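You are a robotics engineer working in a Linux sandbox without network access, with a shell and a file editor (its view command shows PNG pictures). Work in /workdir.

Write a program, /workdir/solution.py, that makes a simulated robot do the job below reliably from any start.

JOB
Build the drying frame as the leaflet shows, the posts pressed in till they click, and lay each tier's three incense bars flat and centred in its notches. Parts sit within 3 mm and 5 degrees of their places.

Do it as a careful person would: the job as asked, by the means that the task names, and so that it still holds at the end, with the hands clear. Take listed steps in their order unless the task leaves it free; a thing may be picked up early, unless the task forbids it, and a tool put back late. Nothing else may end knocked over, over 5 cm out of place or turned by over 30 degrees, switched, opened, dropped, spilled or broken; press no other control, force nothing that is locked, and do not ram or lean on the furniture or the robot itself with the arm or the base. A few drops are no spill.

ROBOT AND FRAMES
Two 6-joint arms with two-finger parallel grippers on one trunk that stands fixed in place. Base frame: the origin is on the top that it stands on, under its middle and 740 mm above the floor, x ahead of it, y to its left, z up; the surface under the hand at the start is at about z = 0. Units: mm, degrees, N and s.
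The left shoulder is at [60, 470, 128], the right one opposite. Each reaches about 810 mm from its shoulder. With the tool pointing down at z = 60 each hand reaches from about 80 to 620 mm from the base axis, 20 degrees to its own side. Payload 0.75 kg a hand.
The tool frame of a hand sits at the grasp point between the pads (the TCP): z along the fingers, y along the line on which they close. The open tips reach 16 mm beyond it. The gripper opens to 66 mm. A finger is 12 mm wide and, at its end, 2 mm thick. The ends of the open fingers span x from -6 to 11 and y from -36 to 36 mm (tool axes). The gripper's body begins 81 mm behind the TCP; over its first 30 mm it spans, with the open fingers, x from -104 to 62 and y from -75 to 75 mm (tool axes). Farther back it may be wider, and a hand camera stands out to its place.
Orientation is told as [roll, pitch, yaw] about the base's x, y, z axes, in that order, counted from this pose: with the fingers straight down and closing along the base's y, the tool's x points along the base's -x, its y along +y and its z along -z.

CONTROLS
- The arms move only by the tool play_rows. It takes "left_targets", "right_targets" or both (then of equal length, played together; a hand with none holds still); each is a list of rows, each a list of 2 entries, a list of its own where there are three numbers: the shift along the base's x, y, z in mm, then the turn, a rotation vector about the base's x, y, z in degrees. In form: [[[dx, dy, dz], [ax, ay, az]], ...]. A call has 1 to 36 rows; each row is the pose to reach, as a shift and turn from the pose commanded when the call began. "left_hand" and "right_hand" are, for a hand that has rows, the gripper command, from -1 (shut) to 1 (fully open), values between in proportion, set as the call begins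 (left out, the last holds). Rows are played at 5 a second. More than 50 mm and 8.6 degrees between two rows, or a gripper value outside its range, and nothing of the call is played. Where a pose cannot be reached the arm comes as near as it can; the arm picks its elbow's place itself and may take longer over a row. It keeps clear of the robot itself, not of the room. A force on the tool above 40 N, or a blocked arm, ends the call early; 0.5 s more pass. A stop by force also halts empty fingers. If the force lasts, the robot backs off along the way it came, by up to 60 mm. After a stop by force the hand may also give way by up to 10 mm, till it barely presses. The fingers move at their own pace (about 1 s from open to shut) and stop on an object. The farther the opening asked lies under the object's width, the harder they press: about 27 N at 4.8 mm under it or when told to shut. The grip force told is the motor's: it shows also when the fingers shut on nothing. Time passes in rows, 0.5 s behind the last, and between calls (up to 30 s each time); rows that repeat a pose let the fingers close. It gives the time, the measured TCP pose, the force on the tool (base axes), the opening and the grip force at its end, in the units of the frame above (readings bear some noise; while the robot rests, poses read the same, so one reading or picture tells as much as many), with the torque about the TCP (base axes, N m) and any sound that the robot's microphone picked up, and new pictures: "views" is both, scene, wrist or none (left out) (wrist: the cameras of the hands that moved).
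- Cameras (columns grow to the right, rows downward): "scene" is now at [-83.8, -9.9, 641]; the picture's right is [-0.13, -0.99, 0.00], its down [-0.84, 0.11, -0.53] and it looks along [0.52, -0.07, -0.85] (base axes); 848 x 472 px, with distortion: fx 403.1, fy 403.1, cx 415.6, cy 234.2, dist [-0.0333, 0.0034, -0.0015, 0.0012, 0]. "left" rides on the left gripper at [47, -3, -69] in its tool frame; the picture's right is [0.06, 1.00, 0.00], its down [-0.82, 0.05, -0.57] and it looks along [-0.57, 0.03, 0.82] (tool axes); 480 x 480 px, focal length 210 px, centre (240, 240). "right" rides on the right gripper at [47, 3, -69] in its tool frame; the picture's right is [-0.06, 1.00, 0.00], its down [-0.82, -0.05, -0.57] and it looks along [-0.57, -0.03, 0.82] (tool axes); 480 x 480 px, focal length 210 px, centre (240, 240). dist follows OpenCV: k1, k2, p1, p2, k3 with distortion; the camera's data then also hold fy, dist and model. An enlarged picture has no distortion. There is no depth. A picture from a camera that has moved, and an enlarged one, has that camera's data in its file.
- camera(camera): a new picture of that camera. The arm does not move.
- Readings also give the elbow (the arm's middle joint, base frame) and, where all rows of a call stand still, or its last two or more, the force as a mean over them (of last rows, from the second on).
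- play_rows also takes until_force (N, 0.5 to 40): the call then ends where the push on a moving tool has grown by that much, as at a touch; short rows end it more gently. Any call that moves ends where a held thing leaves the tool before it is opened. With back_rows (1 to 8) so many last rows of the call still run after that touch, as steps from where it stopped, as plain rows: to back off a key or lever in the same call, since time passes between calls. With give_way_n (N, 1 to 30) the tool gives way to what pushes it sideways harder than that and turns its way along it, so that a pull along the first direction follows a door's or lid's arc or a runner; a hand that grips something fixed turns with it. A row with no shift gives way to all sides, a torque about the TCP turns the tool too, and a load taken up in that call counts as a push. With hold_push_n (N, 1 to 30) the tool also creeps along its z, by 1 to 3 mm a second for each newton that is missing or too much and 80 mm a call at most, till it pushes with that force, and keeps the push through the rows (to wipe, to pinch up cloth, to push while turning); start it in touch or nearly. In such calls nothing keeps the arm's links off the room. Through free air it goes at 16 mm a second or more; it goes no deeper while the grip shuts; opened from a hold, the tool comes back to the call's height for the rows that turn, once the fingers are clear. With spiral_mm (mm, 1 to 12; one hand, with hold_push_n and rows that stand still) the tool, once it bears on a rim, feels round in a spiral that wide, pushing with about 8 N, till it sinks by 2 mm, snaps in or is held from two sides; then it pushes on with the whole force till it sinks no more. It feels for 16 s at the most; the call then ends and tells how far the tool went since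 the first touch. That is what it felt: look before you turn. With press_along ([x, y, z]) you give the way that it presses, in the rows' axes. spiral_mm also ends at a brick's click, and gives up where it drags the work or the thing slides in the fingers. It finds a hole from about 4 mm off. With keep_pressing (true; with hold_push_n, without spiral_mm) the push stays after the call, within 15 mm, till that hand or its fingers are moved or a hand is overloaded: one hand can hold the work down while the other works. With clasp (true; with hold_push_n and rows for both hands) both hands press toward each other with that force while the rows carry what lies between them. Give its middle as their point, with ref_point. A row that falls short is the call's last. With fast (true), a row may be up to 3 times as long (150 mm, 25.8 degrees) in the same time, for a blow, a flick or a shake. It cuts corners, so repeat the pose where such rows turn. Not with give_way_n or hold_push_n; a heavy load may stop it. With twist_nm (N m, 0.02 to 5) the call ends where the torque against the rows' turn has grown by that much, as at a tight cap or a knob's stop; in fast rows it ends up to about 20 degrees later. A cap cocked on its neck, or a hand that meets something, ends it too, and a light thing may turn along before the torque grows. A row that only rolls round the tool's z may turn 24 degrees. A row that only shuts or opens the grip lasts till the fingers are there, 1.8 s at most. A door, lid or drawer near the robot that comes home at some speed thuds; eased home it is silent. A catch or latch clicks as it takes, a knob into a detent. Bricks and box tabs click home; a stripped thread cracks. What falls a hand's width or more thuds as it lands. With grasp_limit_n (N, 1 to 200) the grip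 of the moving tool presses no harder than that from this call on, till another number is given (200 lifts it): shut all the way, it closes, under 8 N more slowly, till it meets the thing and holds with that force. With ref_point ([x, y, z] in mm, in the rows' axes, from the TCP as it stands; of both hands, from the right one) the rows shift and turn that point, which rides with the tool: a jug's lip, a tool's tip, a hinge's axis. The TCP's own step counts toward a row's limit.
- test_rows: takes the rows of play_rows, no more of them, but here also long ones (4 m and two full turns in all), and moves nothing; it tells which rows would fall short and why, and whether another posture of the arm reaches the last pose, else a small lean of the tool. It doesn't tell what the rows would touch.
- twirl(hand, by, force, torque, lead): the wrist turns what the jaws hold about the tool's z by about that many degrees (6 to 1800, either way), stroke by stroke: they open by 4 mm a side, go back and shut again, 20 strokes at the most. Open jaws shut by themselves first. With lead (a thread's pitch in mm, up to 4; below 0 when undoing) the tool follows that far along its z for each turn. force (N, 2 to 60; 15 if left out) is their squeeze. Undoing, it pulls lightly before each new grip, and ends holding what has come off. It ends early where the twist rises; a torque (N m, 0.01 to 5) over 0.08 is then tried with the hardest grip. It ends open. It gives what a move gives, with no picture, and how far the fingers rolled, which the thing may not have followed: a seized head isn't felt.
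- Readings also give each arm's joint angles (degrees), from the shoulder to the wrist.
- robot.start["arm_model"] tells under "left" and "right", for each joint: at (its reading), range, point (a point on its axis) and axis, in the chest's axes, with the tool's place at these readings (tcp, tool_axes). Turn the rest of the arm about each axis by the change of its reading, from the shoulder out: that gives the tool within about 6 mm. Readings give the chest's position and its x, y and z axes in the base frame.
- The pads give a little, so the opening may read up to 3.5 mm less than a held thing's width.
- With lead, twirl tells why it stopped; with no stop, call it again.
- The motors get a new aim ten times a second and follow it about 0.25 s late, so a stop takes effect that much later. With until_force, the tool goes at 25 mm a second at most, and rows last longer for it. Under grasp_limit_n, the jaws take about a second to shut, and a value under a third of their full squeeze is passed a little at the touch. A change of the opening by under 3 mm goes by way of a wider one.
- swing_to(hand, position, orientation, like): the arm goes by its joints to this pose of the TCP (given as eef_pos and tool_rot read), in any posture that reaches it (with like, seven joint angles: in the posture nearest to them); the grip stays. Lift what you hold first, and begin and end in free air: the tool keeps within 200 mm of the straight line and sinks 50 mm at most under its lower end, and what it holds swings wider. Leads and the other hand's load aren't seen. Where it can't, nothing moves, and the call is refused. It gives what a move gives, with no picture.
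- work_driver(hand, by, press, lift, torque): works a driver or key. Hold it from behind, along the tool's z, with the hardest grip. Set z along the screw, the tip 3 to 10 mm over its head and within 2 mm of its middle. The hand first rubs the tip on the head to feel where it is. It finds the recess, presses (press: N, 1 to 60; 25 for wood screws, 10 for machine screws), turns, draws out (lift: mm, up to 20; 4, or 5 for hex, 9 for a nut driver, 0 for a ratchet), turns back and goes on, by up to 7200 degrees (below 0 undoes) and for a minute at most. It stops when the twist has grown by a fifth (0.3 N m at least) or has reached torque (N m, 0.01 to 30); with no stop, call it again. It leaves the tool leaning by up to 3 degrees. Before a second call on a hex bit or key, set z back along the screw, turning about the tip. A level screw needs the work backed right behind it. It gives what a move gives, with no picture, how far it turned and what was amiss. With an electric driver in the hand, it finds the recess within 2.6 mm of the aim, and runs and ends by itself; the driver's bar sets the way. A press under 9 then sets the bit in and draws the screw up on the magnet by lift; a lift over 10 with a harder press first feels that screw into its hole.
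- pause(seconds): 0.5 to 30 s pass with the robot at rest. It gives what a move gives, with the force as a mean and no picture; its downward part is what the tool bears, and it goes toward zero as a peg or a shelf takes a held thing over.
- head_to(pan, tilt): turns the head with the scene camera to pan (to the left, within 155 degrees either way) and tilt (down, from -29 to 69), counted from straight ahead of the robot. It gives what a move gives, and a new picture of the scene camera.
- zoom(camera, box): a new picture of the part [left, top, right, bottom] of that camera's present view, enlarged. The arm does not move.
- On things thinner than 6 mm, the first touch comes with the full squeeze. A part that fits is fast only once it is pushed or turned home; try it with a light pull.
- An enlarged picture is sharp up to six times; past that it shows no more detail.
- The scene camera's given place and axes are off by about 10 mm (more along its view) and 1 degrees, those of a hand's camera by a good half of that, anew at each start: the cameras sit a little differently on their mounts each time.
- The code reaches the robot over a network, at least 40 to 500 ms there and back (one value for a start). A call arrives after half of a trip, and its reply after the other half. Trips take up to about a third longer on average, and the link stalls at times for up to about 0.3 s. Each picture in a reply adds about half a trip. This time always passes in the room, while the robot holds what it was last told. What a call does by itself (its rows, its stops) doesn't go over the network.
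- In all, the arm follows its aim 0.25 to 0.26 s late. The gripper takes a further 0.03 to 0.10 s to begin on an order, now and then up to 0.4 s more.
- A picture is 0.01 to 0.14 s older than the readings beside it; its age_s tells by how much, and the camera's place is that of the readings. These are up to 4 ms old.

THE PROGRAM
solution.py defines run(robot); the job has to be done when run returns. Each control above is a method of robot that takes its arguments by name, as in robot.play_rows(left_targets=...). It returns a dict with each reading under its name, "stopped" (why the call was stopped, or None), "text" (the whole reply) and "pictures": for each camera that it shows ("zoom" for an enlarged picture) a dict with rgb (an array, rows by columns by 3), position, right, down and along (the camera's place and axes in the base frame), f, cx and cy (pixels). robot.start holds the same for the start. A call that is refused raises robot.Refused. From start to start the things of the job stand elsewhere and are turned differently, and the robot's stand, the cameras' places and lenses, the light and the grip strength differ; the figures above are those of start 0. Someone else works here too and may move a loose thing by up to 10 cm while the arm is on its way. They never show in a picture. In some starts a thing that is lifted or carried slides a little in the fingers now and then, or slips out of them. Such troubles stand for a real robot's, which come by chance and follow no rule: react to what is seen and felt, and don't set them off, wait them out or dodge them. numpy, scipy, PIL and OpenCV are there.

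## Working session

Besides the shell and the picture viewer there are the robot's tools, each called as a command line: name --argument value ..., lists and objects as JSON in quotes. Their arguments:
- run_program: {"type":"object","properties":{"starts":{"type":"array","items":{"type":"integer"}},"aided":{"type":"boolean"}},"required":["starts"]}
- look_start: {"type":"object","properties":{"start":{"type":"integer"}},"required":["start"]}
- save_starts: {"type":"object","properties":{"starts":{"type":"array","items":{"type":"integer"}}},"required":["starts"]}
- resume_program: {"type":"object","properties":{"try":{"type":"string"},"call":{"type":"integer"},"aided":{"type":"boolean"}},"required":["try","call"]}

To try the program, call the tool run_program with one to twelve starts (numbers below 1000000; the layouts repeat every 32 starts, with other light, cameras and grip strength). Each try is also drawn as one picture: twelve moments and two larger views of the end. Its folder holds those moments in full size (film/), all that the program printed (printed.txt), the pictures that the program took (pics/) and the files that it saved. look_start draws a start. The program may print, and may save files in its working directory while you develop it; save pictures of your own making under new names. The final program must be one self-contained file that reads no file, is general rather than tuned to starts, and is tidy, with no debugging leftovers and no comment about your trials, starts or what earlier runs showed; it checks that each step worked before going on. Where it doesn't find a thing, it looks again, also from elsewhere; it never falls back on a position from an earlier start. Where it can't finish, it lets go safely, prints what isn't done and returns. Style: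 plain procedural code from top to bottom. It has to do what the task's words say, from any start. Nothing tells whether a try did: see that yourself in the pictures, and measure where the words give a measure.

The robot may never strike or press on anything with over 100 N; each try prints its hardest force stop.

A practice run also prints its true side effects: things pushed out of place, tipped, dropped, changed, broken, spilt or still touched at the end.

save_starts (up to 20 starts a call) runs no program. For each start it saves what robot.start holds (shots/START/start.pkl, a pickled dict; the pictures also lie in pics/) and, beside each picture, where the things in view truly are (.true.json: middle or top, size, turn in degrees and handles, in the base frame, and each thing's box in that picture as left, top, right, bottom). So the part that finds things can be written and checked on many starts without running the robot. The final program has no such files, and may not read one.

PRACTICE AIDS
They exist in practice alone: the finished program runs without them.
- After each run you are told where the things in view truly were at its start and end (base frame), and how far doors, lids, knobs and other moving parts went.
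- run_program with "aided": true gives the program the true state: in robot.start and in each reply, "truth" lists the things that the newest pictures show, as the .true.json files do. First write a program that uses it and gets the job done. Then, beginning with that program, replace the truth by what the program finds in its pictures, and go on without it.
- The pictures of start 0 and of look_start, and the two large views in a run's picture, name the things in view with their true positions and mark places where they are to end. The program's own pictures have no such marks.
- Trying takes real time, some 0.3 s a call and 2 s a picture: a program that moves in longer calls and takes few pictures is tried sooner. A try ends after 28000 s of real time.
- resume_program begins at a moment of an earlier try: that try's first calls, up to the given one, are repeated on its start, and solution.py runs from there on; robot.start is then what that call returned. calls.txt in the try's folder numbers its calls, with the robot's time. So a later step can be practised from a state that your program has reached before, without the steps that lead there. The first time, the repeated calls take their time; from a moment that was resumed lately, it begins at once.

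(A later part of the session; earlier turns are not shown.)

```bash
cd /workdir && ls && wc -l src/*.py && ls runs | tail -15
```

```text
body.py
build.py
cmp.py
dev.py
dev_head.py
e1.py
e2.py
ed.py
explib.py
geo0.py
inject.py
kin0.py
lint.py
mk.sh
mock.py
mock2.py
mock3.py
old
pics
rp.py
runs
sheet.py
shots
solution.py
src
start0
t1.py
t10.py
t11.py
t12.py
t13.py
t14.py
t15.py
t16.py
t17.py
t18.py
t19.py
t2.py
t20.py
t21.py
t22.py
t23.py
t24.py
t25.py
t26.py
t27.py
t28.py
t29.py
t3.py
t30.py
t31.py
t32.py
t33.py
t34.py
t35.py
t36.py
t37.py
t38.py
t39.py
t4.py
t40.py
t41.py
t42.py
t43.py
t44.py
t45.py
t46.py
t47.py
t5.py
t6.py
t7.py
t8.py
t9.py
tmp
truth18.py
v.py
vis0.py
   76 src/a_geo.py
   79 src/b_kin.py
  136 src/c_move.py
  106 src/d_shapes.py
  236 src/e_see.py
  429 src/f_find.py
  194 src/g_plan.py
  119 src/h_cal.py
  205 src/i_grip.py
  271 src/j_hands.py
  172 src/z_run.py
 2023 total
018_start9
019_start0
019_start1
019_start2
019_start3
020_start0
020_start1
020_start2
020_start3
020_start5
021_start4
021_start5
021_start6
021_start7
021_start9
```

```bash
cd /workdir && cat src/a_geo.py src/b_kin.py src/c_move.py
```

```text
"""Builds the drying frame: four posts, then three tiers of two rails and three incense bars.

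Lengths are in mm and angles in degrees. Poses are 4x4 matrices in the robot's base frame. A part's own
frame sits in its middle, with x along its length.
"""
from types import SimpleNamespace as Record

import cv2
import numpy as np
from numpy.linalg import inv, norm
from scipy.spatial.transform import Rotation

world = Record()


class Trouble(Exception):
    """A step did not work out."""


# ---------------------------------------------------------------- geometry

def unit(v):
    v = np.asarray(v, float)
    return v / np.maximum(norm(v, axis=-1, keepdims=True), 1e-9)


def shift(x=0.0, y=0.0, z=0.0):
    pose = np.eye(4)
    pose[:3, 3] = x, y, z
    return pose


def turn(axis, angle):
    """Rotation about "x", "y" or "z"; an array of angles gives an array of poses."""
    i, j = {"x": (1, 2), "y": (2, 0), "z": (0, 1)}[axis]
    angle = np.radians(angle)
    pose = np.tile(np.eye(4), np.shape(angle) + (1, 1))
    pose[..., i, i] = pose[..., j, j] = np.cos(angle)
    pose[..., j, i] = np.sin(angle)
    pose[..., i, j] = -np.sin(angle)
    return pose


def pose_of(six):
    """The pose of a shift and a rotation vector."""
    pose = shift(*six[:3])
    pose[:3, :3] = cv2.Rodrigues(np.radians(six[3:]))[0]
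    return pose


def six_of(pose):
    return np.r_[pose[:3, 3], Rotation.from_matrix(pose[:3, :3]).as_rotvec(degrees=True)]


def nudged(pose, six):
    """The pose shifted along, and turned in place about, the base frame's axes."""
    moved = pose_of(six)
    moved[:3, :3] = moved[:3, :3] @ pose[:3, :3]
    moved[:3, 3] += pose[:3, 3]
    return moved


def gap(start, end):
    """The nudge that leads from one pose to another."""
    spin = Rotation.from_matrix(end[:3, :3] @ start[:3, :3].T).as_rotvec(degrees=True)
    return np.r_[end[:3, 3] - start[:3, 3], spin]


def carry(pose, points):
    return np.asarray(points) @ np.swapaxes(pose[..., :3, :3], -1, -2) + pose[..., None, :3, 3]


def heading(pose):
    return np.degrees(np.arctan2(pose[1, 0], pose[0, 0]))


# ---------------------------------------------------------------- kinematics

SIDES = {"left": 1, "right": -1}
UPPER_ARM, FOREARM, HAND = np.array([59.55, 0.0, 300.0]), 300.0, 199.75
JOINT_AXES = "zyyzyz"
JOINT_LOW = np.array([-165, -95, 25, -165, -98, -168])
JOINT_HIGH = np.array([165, 66, 168, 165, 120, 168])
DOWN = turn("y", 180)


def links(arm, q):
    """The frames after each of the six joints, and the tool's."""
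    q = np.asarray(q, float)
    offsets = [shift(*arm.shoulder), shift(), shift(*UPPER_ARM), shift(z=FOREARM), shift(), shift()]
    frames, frame = [], np.eye(4)
    for joint, (axis, offset) in enumerate(zip(JOINT_AXES, offsets)):
        frame = frame @ offset @ turn(axis, q[..., joint])
        frames.append(frame)
    return frames + [frame @ shift(z=HAND)]


def tool_at(arm, q):
    return links(arm, q)[-1]


def joints_for(arm, pose):
    """Joint angles for a tool pose or an array of them, elbow up; NaN where it is out of reach."""
    wrist = pose[..., :3, 3] - HAND * pose[..., :3, 2] - arm.shoulder
    out, up = np.hypot(wrist[..., 0], wrist[..., 1]), wrist[..., 2]
    upper, kink = norm(UPPER_ARM), np.arctan2(UPPER_ARM[0], UPPER_ARM[2])
    cosine = (out ** 2 + up ** 2 - upper ** 2 - FOREARM ** 2) / (2 * upper * FOREARM)
    bend = np.arccos(np.where(np.abs(cosine) <= 1, cosine, np.nan))
    lean = np.arctan2(out, up) - np.arctan2(FOREARM * np.sin(bend), upper + FOREARM * np.cos(bend))
    q1, q2, q3 = np.degrees([np.arctan2(wrist[..., 1], wrist[..., 0]), lean - kink, bend + kink])
    rest = turn("y", -q2 - q3) @ turn("z", -q1) @ pose
    q4, q5, q6 = np.degrees([np.arctan2(rest[..., 1, 2], rest[..., 0, 2]),
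                             np.arccos(np.clip(rest[..., 2, 2], -1, 1)),
                             np.arctan2(rest[..., 2, 1], -rest[..., 2, 0])])
    return np.stack([q1, q2, q3, q4, q5, q6], -1)


def jacobian(arm, q):
    """The tool's nudge for one degree of each joint."""
    frames = links(arm, q)
    axes = np.array([frame[:3, "xyz".index(axis)] for frame, axis in zip(frames, JOINT_AXES)])
    levers = frames[-1][:3, 3] - np.array([frame[:3, 3] for frame in frames[:6]])
    return np.vstack([np.radians(np.cross(axes, levers)).T, axes.T])


def weight_torques(arm, q):
    """Roughly what the arm's own weight puts on each joint, in N m."""
    frames = links(arm, q)
    origins = [frame[:3, 3] for frame in frames]
    masses = [(1, 0.8, (origins[1] + origins[2]) / 2), (3, 0.9, (origins[2] + origins[3]) / 2),
              (5, 0.75, carry(frames[6], [[-15, 0, -100]])[0])]
    torques = np.zeros(6)
    for joint, axis in enumerate(JOINT_AXES):
        moment = sum(mass * (centre - origins[joint]) for last, mass, centre in masses if joint <= last)
        axle = frames[joint][:3, "xyz".index(axis)]
        torques[joint] = 9.81e-3 * (moment[0] * axle[1] - moment[1] * axle[0])
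    return torques


def read_pose(arm):
    pose = shift(*world.reading[arm.name + "_eef_pos"])
    pose[:3, :3] = Rotation.from_euler("xyz", world.reading[arm.name + "_tool_rot"], degrees=True).as_matrix()
    return pose @ DOWN


def read_joints(arm):
    """The motors' angles, made finer by the tool pose that is read with them."""
    q = np.array(world.reading[arm.name + "_joint angles"])[[0, 1, 3, 4, 5, 6]]
    q = q * ([-1, 1, 1, -1, 1, -1] if arm.name == "left" else 1)
    weights = np.array([0.5, 0.5, 0.5, 1, 1, 1])
    slope = jacobian(arm, q) * weights[:, None]
    miss = gap(tool_at(arm, q), read_pose(arm)) * weights
    return q + np.linalg.solve(slope.T @ slope + np.eye(6), slope.T @ miss)


# ---------------------------------------------------------------- moving soft arms

# A joint rests at its command + bias + sag * torque - (friction + drag * |torque|) * way of its last move.
LAG = np.array([[0, 0.2, 0, 0, 0, 0], [0, 0.14, 0.15, 0.3, 0.3, 0], [0.3, 0.18, 0.1, 0.2, 0.08, 0.35],
                [0, 0.07, 0.08, 0, 0, 0]]).T
LAG_DOUBT = np.array([[0.2, 0.4, 0.5, 0.25, 0.25, 0.3], [0.01, 0.05, 0.05, 0.3, 0.3, 0.01],
                      [0.08, 0.2, 0.15, 0.1, 0.08, 0.15], [0, 0.03, 0.03, 0, 0, 0]]).T
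STIFFNESS = np.radians([260, 260, 260, 60, 80, 40])
EMPTY = 5.0


def new_arm(name):
    arm = Record(name=name, shoulder=np.array([60.0, 470.0 * SIDES[name], 128.0]), offsets=np.zeros(6),
                 lag=LAG.copy(), lag_doubt=np.array([np.diag(row ** 2) for row in LAG_DOUBT]), load=None,
                 adrift=False)
    arm.command = tool_at(arm, read_joints(arm) - LAG[:, 1] * weight_torques(arm, read_joints(arm)))
    return arm


def joints(arm):
    """The true joint angles."""
    return read_joints(arm) + arm.offsets


def tool(arm):
    return tool_at(arm, joints(arm))


def opening(arm):
    return world.reading[arm.name + "_width"]


def play(arm, poses, **options):
    """Sends commanded poses as rows. Returns why they were stopped, or None."""
    steps = []
    for before, pose in zip([arm.command, *poses], poses):
        way = gap(before, pose)
        count = int(max(norm(way[:3]) / 45, norm(way[3:]) / 8)) + 1
        steps += [nudged(before, way * part / count) for part in range(1, count + 1)]
    for first in range(0, len(steps), 36):
        batch = steps[first:first + 36]
        rows = [gap(arm.command, pose).reshape(2, 3).tolist() for pose in batch]
        world.reading = world.robot.play_rows(**{arm.name + "_targets": rows}, **options)
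        world.snapped |= "snap" in str(world.reading.get("heard"))
        arm.adrift |= bool(world.reading["stopped"])
        arm.command = resting_command(arm) if world.reading["stopped"] else batch[-1]
        if arm.load and opening(arm) < EMPTY:
            raise Trouble(f"the {arm.load.kind} has slipped out")
        if world.reading["stopped"]:
            return world.reading["stopped"]
    return None


def set_grip(arm, width, **options):
    play(arm, [arm.command], **{arm.name + "_hand": float(np.clip(width / 33 - 1, -1, 1))}, **options)


def lag_terms(arm, q, way):
    torques = weight_torques(arm, q)
    return np.c_[np.ones(6), torques, -way, -way * np.abs(torques)]


def command_for(arm, q, way):
    """The joint command that brings the joints to q against their weight and friction."""
    return q - arm.offsets - (arm.lag * lag_terms(arm, q, way)).sum(1)


def resting_command(arm):
    """The command under which the joints rest where they are. After a stop it is known in no other way."""
    return tool_at(arm, command_for(arm, joints(arm), np.zeros(6)))


def learn_lag(arm, q, way, travel):
    """Updates the lag model with how far the joints have come to rest from q."""
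    miss, terms = np.clip(joints(arm) - q, -1, 1), lag_terms(arm, q, way)
    for joint in np.flatnonzero(way):
        doubt, row = arm.lag_doubt[joint], terms[joint]
        doubt += np.diag([0.02, 0, 0.008, 0]) ** 2 * (1 + travel / 40)
        gain = doubt @ row / (row @ doubt @ row + 0.18 ** 2)
        arm.lag[joint] += gain * miss[joint]
        arm.lag[joint, 2:] = arm.lag[joint, 2:].clip(0, 1)
        doubt -= np.outer(gain, row @ doubt)


def row_lengths(poses, step):
    """How many rows each step between poses needs."""
    cosine = (np.einsum("nij,nij->n", poses[1:, :3, :3], poses[:-1, :3, :3]) - 1) / 2
    return np.maximum(norm(np.diff(poses[:, :3, 3], axis=0), axis=1) / step,
                      np.degrees(np.arccos(np.clip(cosine, -1, 1))) / 6)


def follow(arm, path, step=30.0, free=True):
    """Runs along a path of joint angles, eases in to its end and lets the joints rest there."""
    path = np.vstack([joints(arm), path])
    poses = tool_at(arm, path)
    done = np.r_[0, np.cumsum(row_lengths(poses, step) + 1e-6)]
    left = np.r_[0, np.cumsum(np.minimum(0.08 * 2.0 ** np.arange(int(done[-1]) + 6).clip(0, 5), 1))]
    marks = done[-1] - left[left < done[-1]][::-1]
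    commands, anchor, way = [], path[0], np.zeros(6)
    for q in np.array([np.interp(marks, done, column) for column in path.T]).T:
        moved = np.abs(q - anchor) > 0.015
        way, anchor = np.where(moved, np.sign(q - anchor), way), np.where(moved, q, anchor)
        commands.append(command_for(arm, q, way))
    commands += [commands[-1], commands[-1], command_for(arm, path[-1], np.zeros(6))]
    stopped = play(arm, tool_at(arm, commands))
    if free and not stopped and arm.adrift:
        arm.command, arm.adrift = resting_command(arm), np.abs(path[-1] - path[0]).min() < 1
    elif free and not stopped:
        learn_lag(arm, path[-1], way, norm(poses[-1, :3, 3] - poses[0, :3, 3]))
    return stopped


def push_down(arm, pose, force, sway=0.0):
    """Bears down at a tool pose with about that force; with sway, it also rubs round in a circle."""
    q = joints_for(arm, pose)
    if np.isnan(q).any():
        raise Trouble("the place is out of reach")
    bend = -force * np.degrees(jacobian(arm, q)[2]) / 1000 / STIFFNESS
    command = tool_at(arm, command_for(arm, q, np.clip(bend / 0.2, -1, 1)) + bend)
    poses = [nudged(arm.command, gap(arm.command, command) * part / 3) for part in (1, 2, 3)]
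    poses += [nudged(command, sway * np.array([np.cos(angle), np.sin(angle), 0, 0, 0, 0.25 * np.sin(2 * angle)]))
              for angle in np.radians(np.arange(0, 450, 30)) if sway]
    return play(arm, poses + [command] * 3)


def joint_line(start, end):
    return np.linspace(start, end, int(np.abs(end - start).max() / 2) + 2)


def tool_line(arm, start, end):
    """Joint angles along the straight line between two tool poses."""
    way = gap(start, end)
    count = int(max(norm(way[:3]) / 8, norm(way[3:]) / 2)) + 2
    return joints_for(arm, np.array([nudged(start, way * part) for part in np.linspace(0, 1, count)]))
```

```bash
cd /workdir && cat src/d_shapes.py src/e_see.py
```

```text
# ---------------------------------------------------------------- the things and their edges

# Hue range and least strength, in a plane of log colour ratios that is set by the blue of the table.
HUES = {"table": (110, 180, 0.06), "green": (-145, -97, 0.17), "pale": (-97, -52, 0.2), "brown": (-52, -29, 0.17),
        "red": (-29, 5, 0.2)}
COLOURS = [*HUES, "grey", "robot"]
CORNERS = np.array([[x, y, z] for x in (-1, 1) for y in (-1, 1) for z in (-1, 1)], float)


def edge(start, end, face1, face2, crease=1.0, step=3.0):
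    """Points along an edge. A row holds the point, its direction, the normals of the two faces that
    meet there, and how well the edge shows when it is not on the outline."""
    start, end = np.array(start, float), np.array(end, float)
    count = max(1, round(norm(end - start) / step))
    points = start + np.outer((np.arange(count) + 0.5) / count, end - start)
    return np.c_[points, np.tile(np.r_[unit(end - start), unit(face1), unit(face2), crease], (count, 1))]


def ring(x, y, z, radius, face1, face2, count=20):
    """A level circular edge; its faces' normals are given as (outward, upward)."""
    angle = (np.arange(count) + 0.5) * 2 * np.pi / count
    out, up = np.c_[np.cos(angle), np.sin(angle), 0 * angle], np.array([0, 0, 1.0])
    return np.c_[[x, y, z] + radius * out, np.cross(up, out), face1[0] * out + face1[1] * up,
                 face2[0] * out + face2[1] * up, np.ones(count)]


def prism(profile, width, step=3.0):
    """The edges of a counter-clockwise (x, z) profile that is drawn out along y."""
    points = np.insert(np.array(profile, float), 1, 0, axis=1)
    ways = np.roll(points, -1, 0) - points
    faces, half, edges = np.cross([0, 1, 0], ways), np.array([0, width / 2, 0]), []
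    for i, point in enumerate(points):
        edges += [edge(point + side, point + ways[i] + side, faces[i], side, step=step) for side in (half, -half)]
        if faces[i - 1] @ ways[i] < 0:
            edges.append(edge(point - half, point + half, faces[i - 1], faces[i], step=step))
    return np.vstack(edges)


def placed_edges(pose, edges):
    directions = edges[:, 3:12].reshape(-1, 3, 3) @ pose[:3, :3].T
    return np.c_[carry(pose, edges[:, :3]), directions.reshape(-1, 9), edges[:, 12:]]


def shape(colour, size, edges, blocks=None):
    """Blocks are the (middle, size) of the boxes that hide what lies behind the thing."""
    blocks = np.array(blocks or [((0, 0, 0), size)], float)
    return Record(colour=colour, size=np.array(size, float), blocks=blocks,
                  edges=np.c_[edges, np.full(len(edges), COLOURS.index(colour))])


def slab_shape(colour, length, width, height, holes=(), foot=0.0, step=3.0):
    x, z = length / 2, height / 2
    edges = [prism([(-x, foot - z), (x, foot - z), (x, z), (-x, z)], width, step)]
    edges += [ring(hx, hy, z - 1.7, 6.17, (-0.7, 0.7), (-0.7, 0.7)) for hx, hy in holes]
    blocks = [((0, 0, foot / 2 - bool(holes)), (length, width, height - foot - 2 * bool(holes)))]
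    return shape(colour, (length, width, height), np.vstack(edges), blocks)


def rail_shape():
    profile = [(-74.3, -14), (74.3, -14), (74.3, 14)]
    for x in NOTCHES[::-1]:
        profile += [(x + 11.8, 14), (x + 9, 10.9), (x + 9, 1), (x - 9, 1), (x - 9, 10.9), (x - 11.8, 14)]
    edges = [prism(profile + [(-74.3, 14)], 22)]
    edges += [ring(x, 0, 12.7, 6.5, (-0.7, 0.7), (-0.7, 0.7)) for x in (-HOLE_X, HOLE_X)]
    teeth = [((x, 0, -1), (length, 22, 26)) for x, length in ((-59, 30), (-17, 14), (17, 14), (59, 30))]
    return shape("pale", (148, 22, 28), np.vstack(edges), teeth + [((0, 0, -6.5), (148, 22, 15))])


def bar_shape(colour, length):
    """A bar's edges are rounded and its ends cut askew, so only the middle of each end is drawn."""
    x, y, z = length / 2, 7, 4.5
    edges = [edge((2 - x, v * y, w * z), (x - 2, v * y, w * z), (0, v, 0), (0, 0, w)) for v in (-1, 1) for w in (-1, 1)]
    edges += [edge((u * x, -3, w * z), (u * x, 3, w * z), (u, 0, 0), (0, 0, w), step=0.8) for u in (-1, 1) for w in (-1, 1)]
    return shape(colour, (165, 15, 11), np.vstack(edges), [((0, 0, 0), (length, 2 * y, 2 * z))])


def post_shape():
    end, edges = POST_LENGTH / 2, []
    for angle in range(0, 360, 15):
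        before, middle, after = turn("z", angle + np.array([-7.5, 0, 7.5]))[:, :3, 0]
        edges.append(edge(6 * middle - [0, 0, end - 2], 6 * middle + [0, 0, end - 2], before, after, crease=0))
    for up in (-1, 1):
        edges += [ring(0, 0, up * (end - 2), 6, (1, 0), (0.7, 0.7 * up), 28),
                  ring(0, 0, up * end, 4, (0, up), (0.7, 0.7 * up), 28)]
    edges = placed_edges(turn("y", 90), np.vstack(edges))
    edges[:, 12] *= 0.5
    return shape("pale", (POST_LENGTH, 12, 12), edges, [((0, 0, 0), (POST_LENGTH - 1, 8.6, 8.6))])


HOLE_X, HOLE_Y, NOTCHES, POST_LENGTH = 63.0, 60.0, (-34.0, 0.0, 34.0), 108.0
HOLES = [(x, y) for y in (-HOLE_Y, HOLE_Y) for x in (HOLE_X, -HOLE_X)]
TIERS = ("green", "red", "yellow")
SHAPES = {"base": slab_shape("brown", 172, 200, 24, HOLES, foot=3, step=4), "rail": rail_shape(),
          "holder": slab_shape("brown", 190, 50, 24), "post": post_shape(),
          "green": bar_shape("green", 163.6), "red": bar_shape("red", 164.8), "yellow": bar_shape("pale", 162)}


def finger_shape(width):
    """The edges of the finger ends that a hand's camera sees, in the tool frame."""
    points = np.array([[12.96, 13.13, -10], [7.84, 1.54, 15.87], [7.84, 0, 15.87], [-0.85, 0, 15.87]])
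    faces = [[1, 0.5, 0.5], [1, 0, 0.5], [0, -1, 0]]
    edges = [edge((start + [0, width / 2, 0]) * side, (end + [0, width / 2, 0]) * side, face * side, [0, 0, 0], step=1.2)
             for side in np.array([[1, 1, 1], [1, -1, 1]]) for start, end, face in zip(points, points[1:], faces)]
    return shape("grey", (0, 0, 0), np.vstack(edges))


# ---------------------------------------------------------------- fitting models to pictures

def guess(pose, doubt, parts=()):
    """A pose to be refined by pictures. Doubt is the spread of a shift and turn in its own frame, as six
    numbers or a matrix; parts are the (shape, pose in that frame) that move with it."""
    doubt = np.diag(doubt) if np.ndim(doubt) == 1 else doubt
    edges = np.vstack([placed_edges(at, part.edges) for part, at in parts] or [np.zeros((0, 14))])
    return Record(first=pose, pose=pose, doubt=np.array(doubt, float), steps=np.zeros(6), parts=parts, edges=edges)


def set_steps(body, steps):
    body.steps, body.pose = steps, body.first @ pose_of(body.doubt @ steps)


def told_pose(picture):
    pose = shift(*picture["position"])
    pose[:3, :3] = Rotation.from_matrix(np.c_[picture["right"], picture["down"], picture["along"]]).as_matrix()
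    return pose


def make_view(camera, picture, pose, doubt):
    """Sorts a picture's pixels by colour and readies it for edge finding. The table in a camera's first
    picture sets its colour balance and brightness."""
    rgb = picture["rgb"].astype(np.float32)
    soft = cv2.GaussianBlur(rgb, (0, 0), 0.8) + 4
    warm, cold, light = np.log(soft[..., 0] / soft[..., 1]), np.log(soft[..., 2] / soft[..., 1]), soft.mean(-1)
    if camera not in world.balance:
        lit = light > 0.55 * np.percentile(light, 80)
        blue = lit & (cold - warm > np.percentile((cold - warm)[lit], 92) - 0.15)
        world.balance[camera] = np.median(warm[blue]) + 0.2, np.median(cold[blue]) - 0.12, np.median(light[blue])
    warm_cast, cold_cast, table_light = world.balance[camera]
    warm, cold = warm - warm_cast, cold - cold_cast
    hue, strength = np.degrees(np.arctan2(cold, warm)), np.hypot(warm, cold) - 3 / light
    masks = {name: (low <= hue) & (hue < high) & (strength > least) for name, (low, high, least) in HUES.items()}
    masks["grey"] = (light < 0.75 * table_light) & ~np.any(list(masks.values()), 0)
    masks["robot"] = cv2.morphologyEx(masks["grey"].astype(np.uint8), cv2.MORPH_OPEN, np.ones((7, 7))) > 0
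    layers = cv2.GaussianBlur(np.vstack([masks[name] for name in COLOURS]) * np.uint8(255), (0, 0), 0.8)
    smooth = cv2.GaussianBlur(rgb, (0, 0), 0.6) * np.float32(120 / table_light)
    contrast = np.dstack([0.6 * smooth.mean(-1), 1.5 * (smooth[..., [0, 2]] - smooth[..., [1]])])
    return Record(masks=masks, layers=layers, blurred={}, contrast=contrast, eye=guess(pose, doubt),
                  rgb=picture["rgb"],  #D
                  f=picture["f"], centre=np.array([picture["cx"], picture["cy"]]) - 0.5, size=np.array(rgb.shape[1::-1]))


def project(view, points, pose=np.eye(4)):
    """The pixels of points that ride on a pose, or on each of an array of poses."""
    lens = np.array([[view.f, 0, view.centre[0]], [0, view.f, view.centre[1]], [0, 0, 1]])
    scaled = carry(lens @ (inv(view.eye.pose) @ pose)[..., :3, :], points)
    return scaled[..., :2] / np.maximum(scaled[..., 2:], 1)


def sample(image, pixels):
    return cv2.remap(image, pixels.astype(np.float32), None, cv2.INTER_LINEAR, borderMode=cv2.BORDER_REPLICATE)


def colour_at(view, layers, colours, pixels):
    """How much each row of pixels has of its colour."""
    pixels = pixels.astype(np.float32)
    pixels[..., 1] = pixels[..., 1].clip(0, view.size[1] - 1)
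    pixels[..., 1] += view.size[1] * np.reshape(colours, (-1, 1))
    return sample(layers, pixels) / np.float32(255)


def blocks_of(parts):
    """The hiding boxes of (shape, pose) pairs, a little shrunk so that they spare their own edges."""
    return [(pose @ shift(*middle), size / 2 - 0.3) for part, pose in parts for middle, size in part.blocks]


def hidden(eye, points, blocks):
    result = np.zeros(len(points), bool)
    for pose, half in blocks:
        start = (points - pose[:3, 3]) @ pose[:3, :3]
        ray = (eye - points) @ pose[:3, :3] + 1e-9
        one, other = (-half - start) / ray, (half - start) / ray
        near, far = np.minimum(one, other).max(1), np.maximum(one, other).min(1)
        result |= (half > 0).all() & (near < far) & (far > 0) & (near < 1)
    return result


def edges_in_view(view, body, blocks):
    """The body's edge points that the view shows, and how they move in it with the body and the camera."""
    eye = view.eye.pose[:3, 3]
    edges = placed_edges(body.pose, body.edges)
    sight = unit(eye - edges[:, :3])
    facing = np.c_[(sight * edges[:, 6:9]).sum(1), (sight * edges[:, 9:12]).sum(1)]
    two_faced = edges[:, 9:12].any(1)
    rim = facing.min(1) < 0.03
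    pixels = project(view, edges[:, :3])
    keep = ((facing.max(1) > 0.03) | ~two_faced) & (rim | (edges[:, 12] > 0))
    keep &= ((pixels > 3) & (pixels < view.size - 4)).all(1) & ((edges[:, :3] - eye) @ view.eye.pose[:3, 2] > 15)
    keep[keep] = ~hidden(eye, edges[keep, :3], blocks)
    edges, pixels, rim, own = edges[keep], pixels[keep], rim[keep], body.edges[keep, :3]
    along = unit(project(view, edges[:, :3] + 0.2 * edges[:, 3:6]) - pixels)
    across = along[:, ::-1] * [1, -1]
    outward = project(view, edges[:, :3] + 0.2 * (edges[:, 6:9] + edges[:, 9:12])) - pixels
    across *= np.where((outward * across).sum(1) < 0, -1, 1)[:, None]
    local = carry(inv(view.eye.pose), edges[:, :3])
    pull = np.c_[across, -(across * local[:, :2]).sum(1) / local[:, 2]] * view.f / local[:, 2:]
    own_pull = pull @ (inv(view.eye.pose) @ body.pose)[:3, :3]
    return Record(pixels=pixels, along=along, across=across, rim=rim, colours=edges[:, 13],
                  by_body=np.c_[own_pull, np.radians(np.cross(own, own_pull))] @ body.doubt,
                  by_eye=-np.c_[pull, np.radians(np.cross(local, pull))] @ view.eye.doubt)


def match_edges(view, seen, reach):
    """For each model point: how far across its edge the best real edge lies, and how much to trust it."""
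    offsets = np.arange(-reach - 1.5, reach + 1.51, 0.5)
    across = seen.across[:, None]
    lines = seen.pixels[:, None] + across * offsets[:, None]
    profile = sum(sample(view.contrast, lines + seen.along[:, None] * side) for side in (-1.2, 0, 1.2)) / 3
    slope = norm(profile[:, 4:] - profile[:, :-4], axis=2)
    before, here, after, offsets, lines = slope[:, :-2], slope[:, 1:-1], slope[:, 2:], offsets[3:-3], lines[:, 3:-3]
    inside, outside = (colour_at(view, view.layers, seen.colours, lines + side * across) for side in (-3, 3))
    likely = np.where(seen.rim[:, None], (0.05 + 0.95 * inside) * (1 - 0.6 * outside), 0.03 + 0.47 * inside * outside)
    robot = colour_at(view, view.layers, np.full(len(lines), COLOURS.index("robot")), lines + 3 * across)
    likely *= (1 - 0.8 * robot * seen.rim[:, None]) * (here >= before) * (here > after)
    best = np.arange(len(lines)), np.argmax(likely * np.sqrt(here) * np.exp(-0.5 * (offsets / reach) ** 2), 1)
    bend = np.minimum(before[best] - 2 * here[best] + after[best], -1e-6)
    miss = offsets[best[1]] + 0.25 * np.clip((before[best] - after[best]) / bend, -1, 1)
    return miss, likely[best] * np.clip((here[best] - 3) / 12, 0, 1)


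def take_best(view, body, seen, trials, margin, by_contrast=False):
    """Makes that step of the body and the camera after which the outline best hugs the body's colour."""
    if margin not in view.blurred:
        view.blurred[margin] = cv2.blur(cv2.blur(view.layers, (margin + 1,) * 2), (margin + 1,) * 2)
    rim = np.flatnonzero(seen.rim)[::seen.rim.sum() // 160 + 1]
    layers, colours, out = view.blurred[margin], seen.colours[rim], margin * seen.across[rim, None]
    moved = seen.pixels[rim, None] + (np.c_[seen.by_body, seen.by_eye][rim] @ trials.T)[..., None] * out / margin
    inside, outside = colour_at(view, layers, colours, moved - out), colour_at(view, layers, colours, moved + out)
    robot = colour_at(view, layers, np.full(len(rim), COLOURS.index("robot")), moved + out)
    merit = inside - outside
    if by_contrast:
        step = norm(sample(view.contrast, moved + out) - sample(view.contrast, moved - out), axis=2)
        merit += inside * np.minimum(step / 25, 1)
    trials = trials + np.r_[body.steps, view.eye.steps]
    best = trials[np.argmax((merit * (1 - 0.7 * robot)).sum(0) - 0.3 * (trials ** 2).sum(1))]
    set_steps(body, best[:6])
    set_steps(view.eye, best[6:])


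def search(view, body, blocks):
    """Tries many poses within the doubt, ever more finely, and then slides the body along its length."""
    random = np.random.default_rng(0)
    for spread in 1.2 / 2 ** np.arange(7):
        seen = edges_in_view(view, body, blocks)
        if seen.rim.sum() < 8:
            return
        slopes = np.c_[seen.by_body, seen.by_eye][seen.rim]
        scatter = spread * np.sqrt((slopes ** 2).sum(1).mean())
        if scatter < 1.5:
            break
        _, gains, ways = np.linalg.svd(slopes, full_matrices=False)
        ways = ways[gains > 0.08 * gains[0]]
        sizes = spread * np.linspace(0, 1, min(500 * len(ways), 2000)) ** 0.3
        trials = random.normal(size=(len(sizes), len(ways))) @ ways * sizes[:, None]
        take_best(view, body, seen, trials, 2 if scatter < 12 else 4 if scatter < 24 else 8)
    lengthwise = np.r_[unit(np.linalg.pinv(body.doubt)[:, 0]), np.zeros(6)]
    take_best(view, body, seen, np.outer(np.linspace(-3, 3, 121), lengthwise), 2, by_contrast=True)


def fit(views, bodies, others=(), sought=None, reaches=(6, 4, 3, 2)):
    """Moves bodies and cameras within their doubts till the models' edges lie on the pictures' edges.
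    Each body gets its match (0 to 1) and the share of its outline that was in sight, both per view.
    Returns the certainty (inverse covariance) of all the steps."""
    def blocks():
        return blocks_of([(part, body.pose @ at) for body in bodies for part, at in body.parts] + list(others))

    for body in bodies if sought is None else sought:
        search(views[0], body, blocks())
    moving = list(bodies) + [view.eye for view in views]
    for reach in reaches:
        slopes, misses, trusts, boxes = [], [], [], blocks()
        for b, body in enumerate(bodies):
            body.match, body.shown = np.zeros((2, len(views)))
            for v, view in enumerate(views):
                seen = edges_in_view(view, body, boxes)
                if not len(seen.pixels):
                    continue
                miss, trust = match_edges(view, seen, reach)
                slope = np.zeros((len(miss), len(moving), 6))
                slope[:, b], slope[:, len(bodies) + v] = seen.by_body, seen.by_eye
                slopes.append(slope.reshape(len(miss), -1))
                misses.append(miss)
                trusts.append(trust)
                body.match[v], body.shown[v] = judge(view, seen, miss, trust)
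                body.__dict__.setdefault("dots", {})[v] = seen.pixels, (np.abs(miss) < 1.5) & (trust > 0.1)  #D
        steps = np.concatenate([each.steps for each in moving])
        certainty, change = np.eye(len(steps)), np.zeros(len(steps))
        if not slopes:
            break
        slope, miss, trust = np.vstack(slopes), np.concatenate(misses), np.concatenate(trusts)
        for scale in reach * np.array([1, 0.6, 0.4, 0.3, 0.25, 0.25]):
            weight = trust / (1 + ((slope @ change - miss) / scale) ** 2) ** 2 / (reach / 2) ** 2
            certainty = slope.T @ (slope * weight[:, None]) + np.eye(len(steps))
            change = np.linalg.solve(certainty, slope.T @ (weight * miss) - steps)
        for each, new in zip(moving, (steps + change).reshape(-1, 6)):
            set_steps(each, new)
    return certainty


def judge(view, seen, miss, trust):
    """The share of the outline that lies on real edges, and how many of its points the robot leaves free."""
    dark = np.full(len(miss), COLOURS.index("robot"))
    behind_robot = colour_at(view, view.layers, dark, seen.pixels[:, None] + 3 * seen.across[:, None])[:, 0] > 0.5
    free = seen.rim & ~behind_robot
    return ((np.abs(miss) < 1.5) & (trust > 0.15))[free].sum() / max(free.sum(), 8), free.sum()


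def zoom_view(box, doubt=(0, 0, 0, 0, 0, 0)):
    picture = world.robot.zoom(camera="scene", box=[int(side) for side in box])["pictures"]["zoom"]
    return make_view("scene", picture, told_pose(picture) @ world.scene_error, doubt)


def scene_view(around=None, doubt=(0, 0, 0, 0, 0, 0)):
    """A new picture of the scene camera: all of it, or enlarged around some points."""
    if around is None:
        return zoom_view([0, 0, *world.scene.size], doubt)
    pixels = project(world.scene, around)
    half = np.max((np.ptp(pixels, axis=0) / 2 + 12) / world.scene.size).clip(0.09, 0.5) * world.scene.size
    middle = np.clip((pixels.min(0) + pixels.max(0)) / 2, half, world.scene.size - half)
    return zoom_view(np.r_[middle - half, middle + half], doubt)


def aim_head(pan, tilt):
    world.reading, world.pan = world.robot.head_to(pan=pan, tilt=tilt), pan
    picture = world.reading["pictures"]["scene"]
    world.scene = make_view("scene", picture, told_pose(picture) @ world.scene_error, np.zeros(6))


def hand_view(arm):
    """A new picture of the hand's camera, with the arm's readings at that time."""
    play(arm, [arm.command], views="wrist")
    return make_view(arm.name, world.reading["pictures"][arm.name], tool(arm) @ arm.mount, np.zeros(6))
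```

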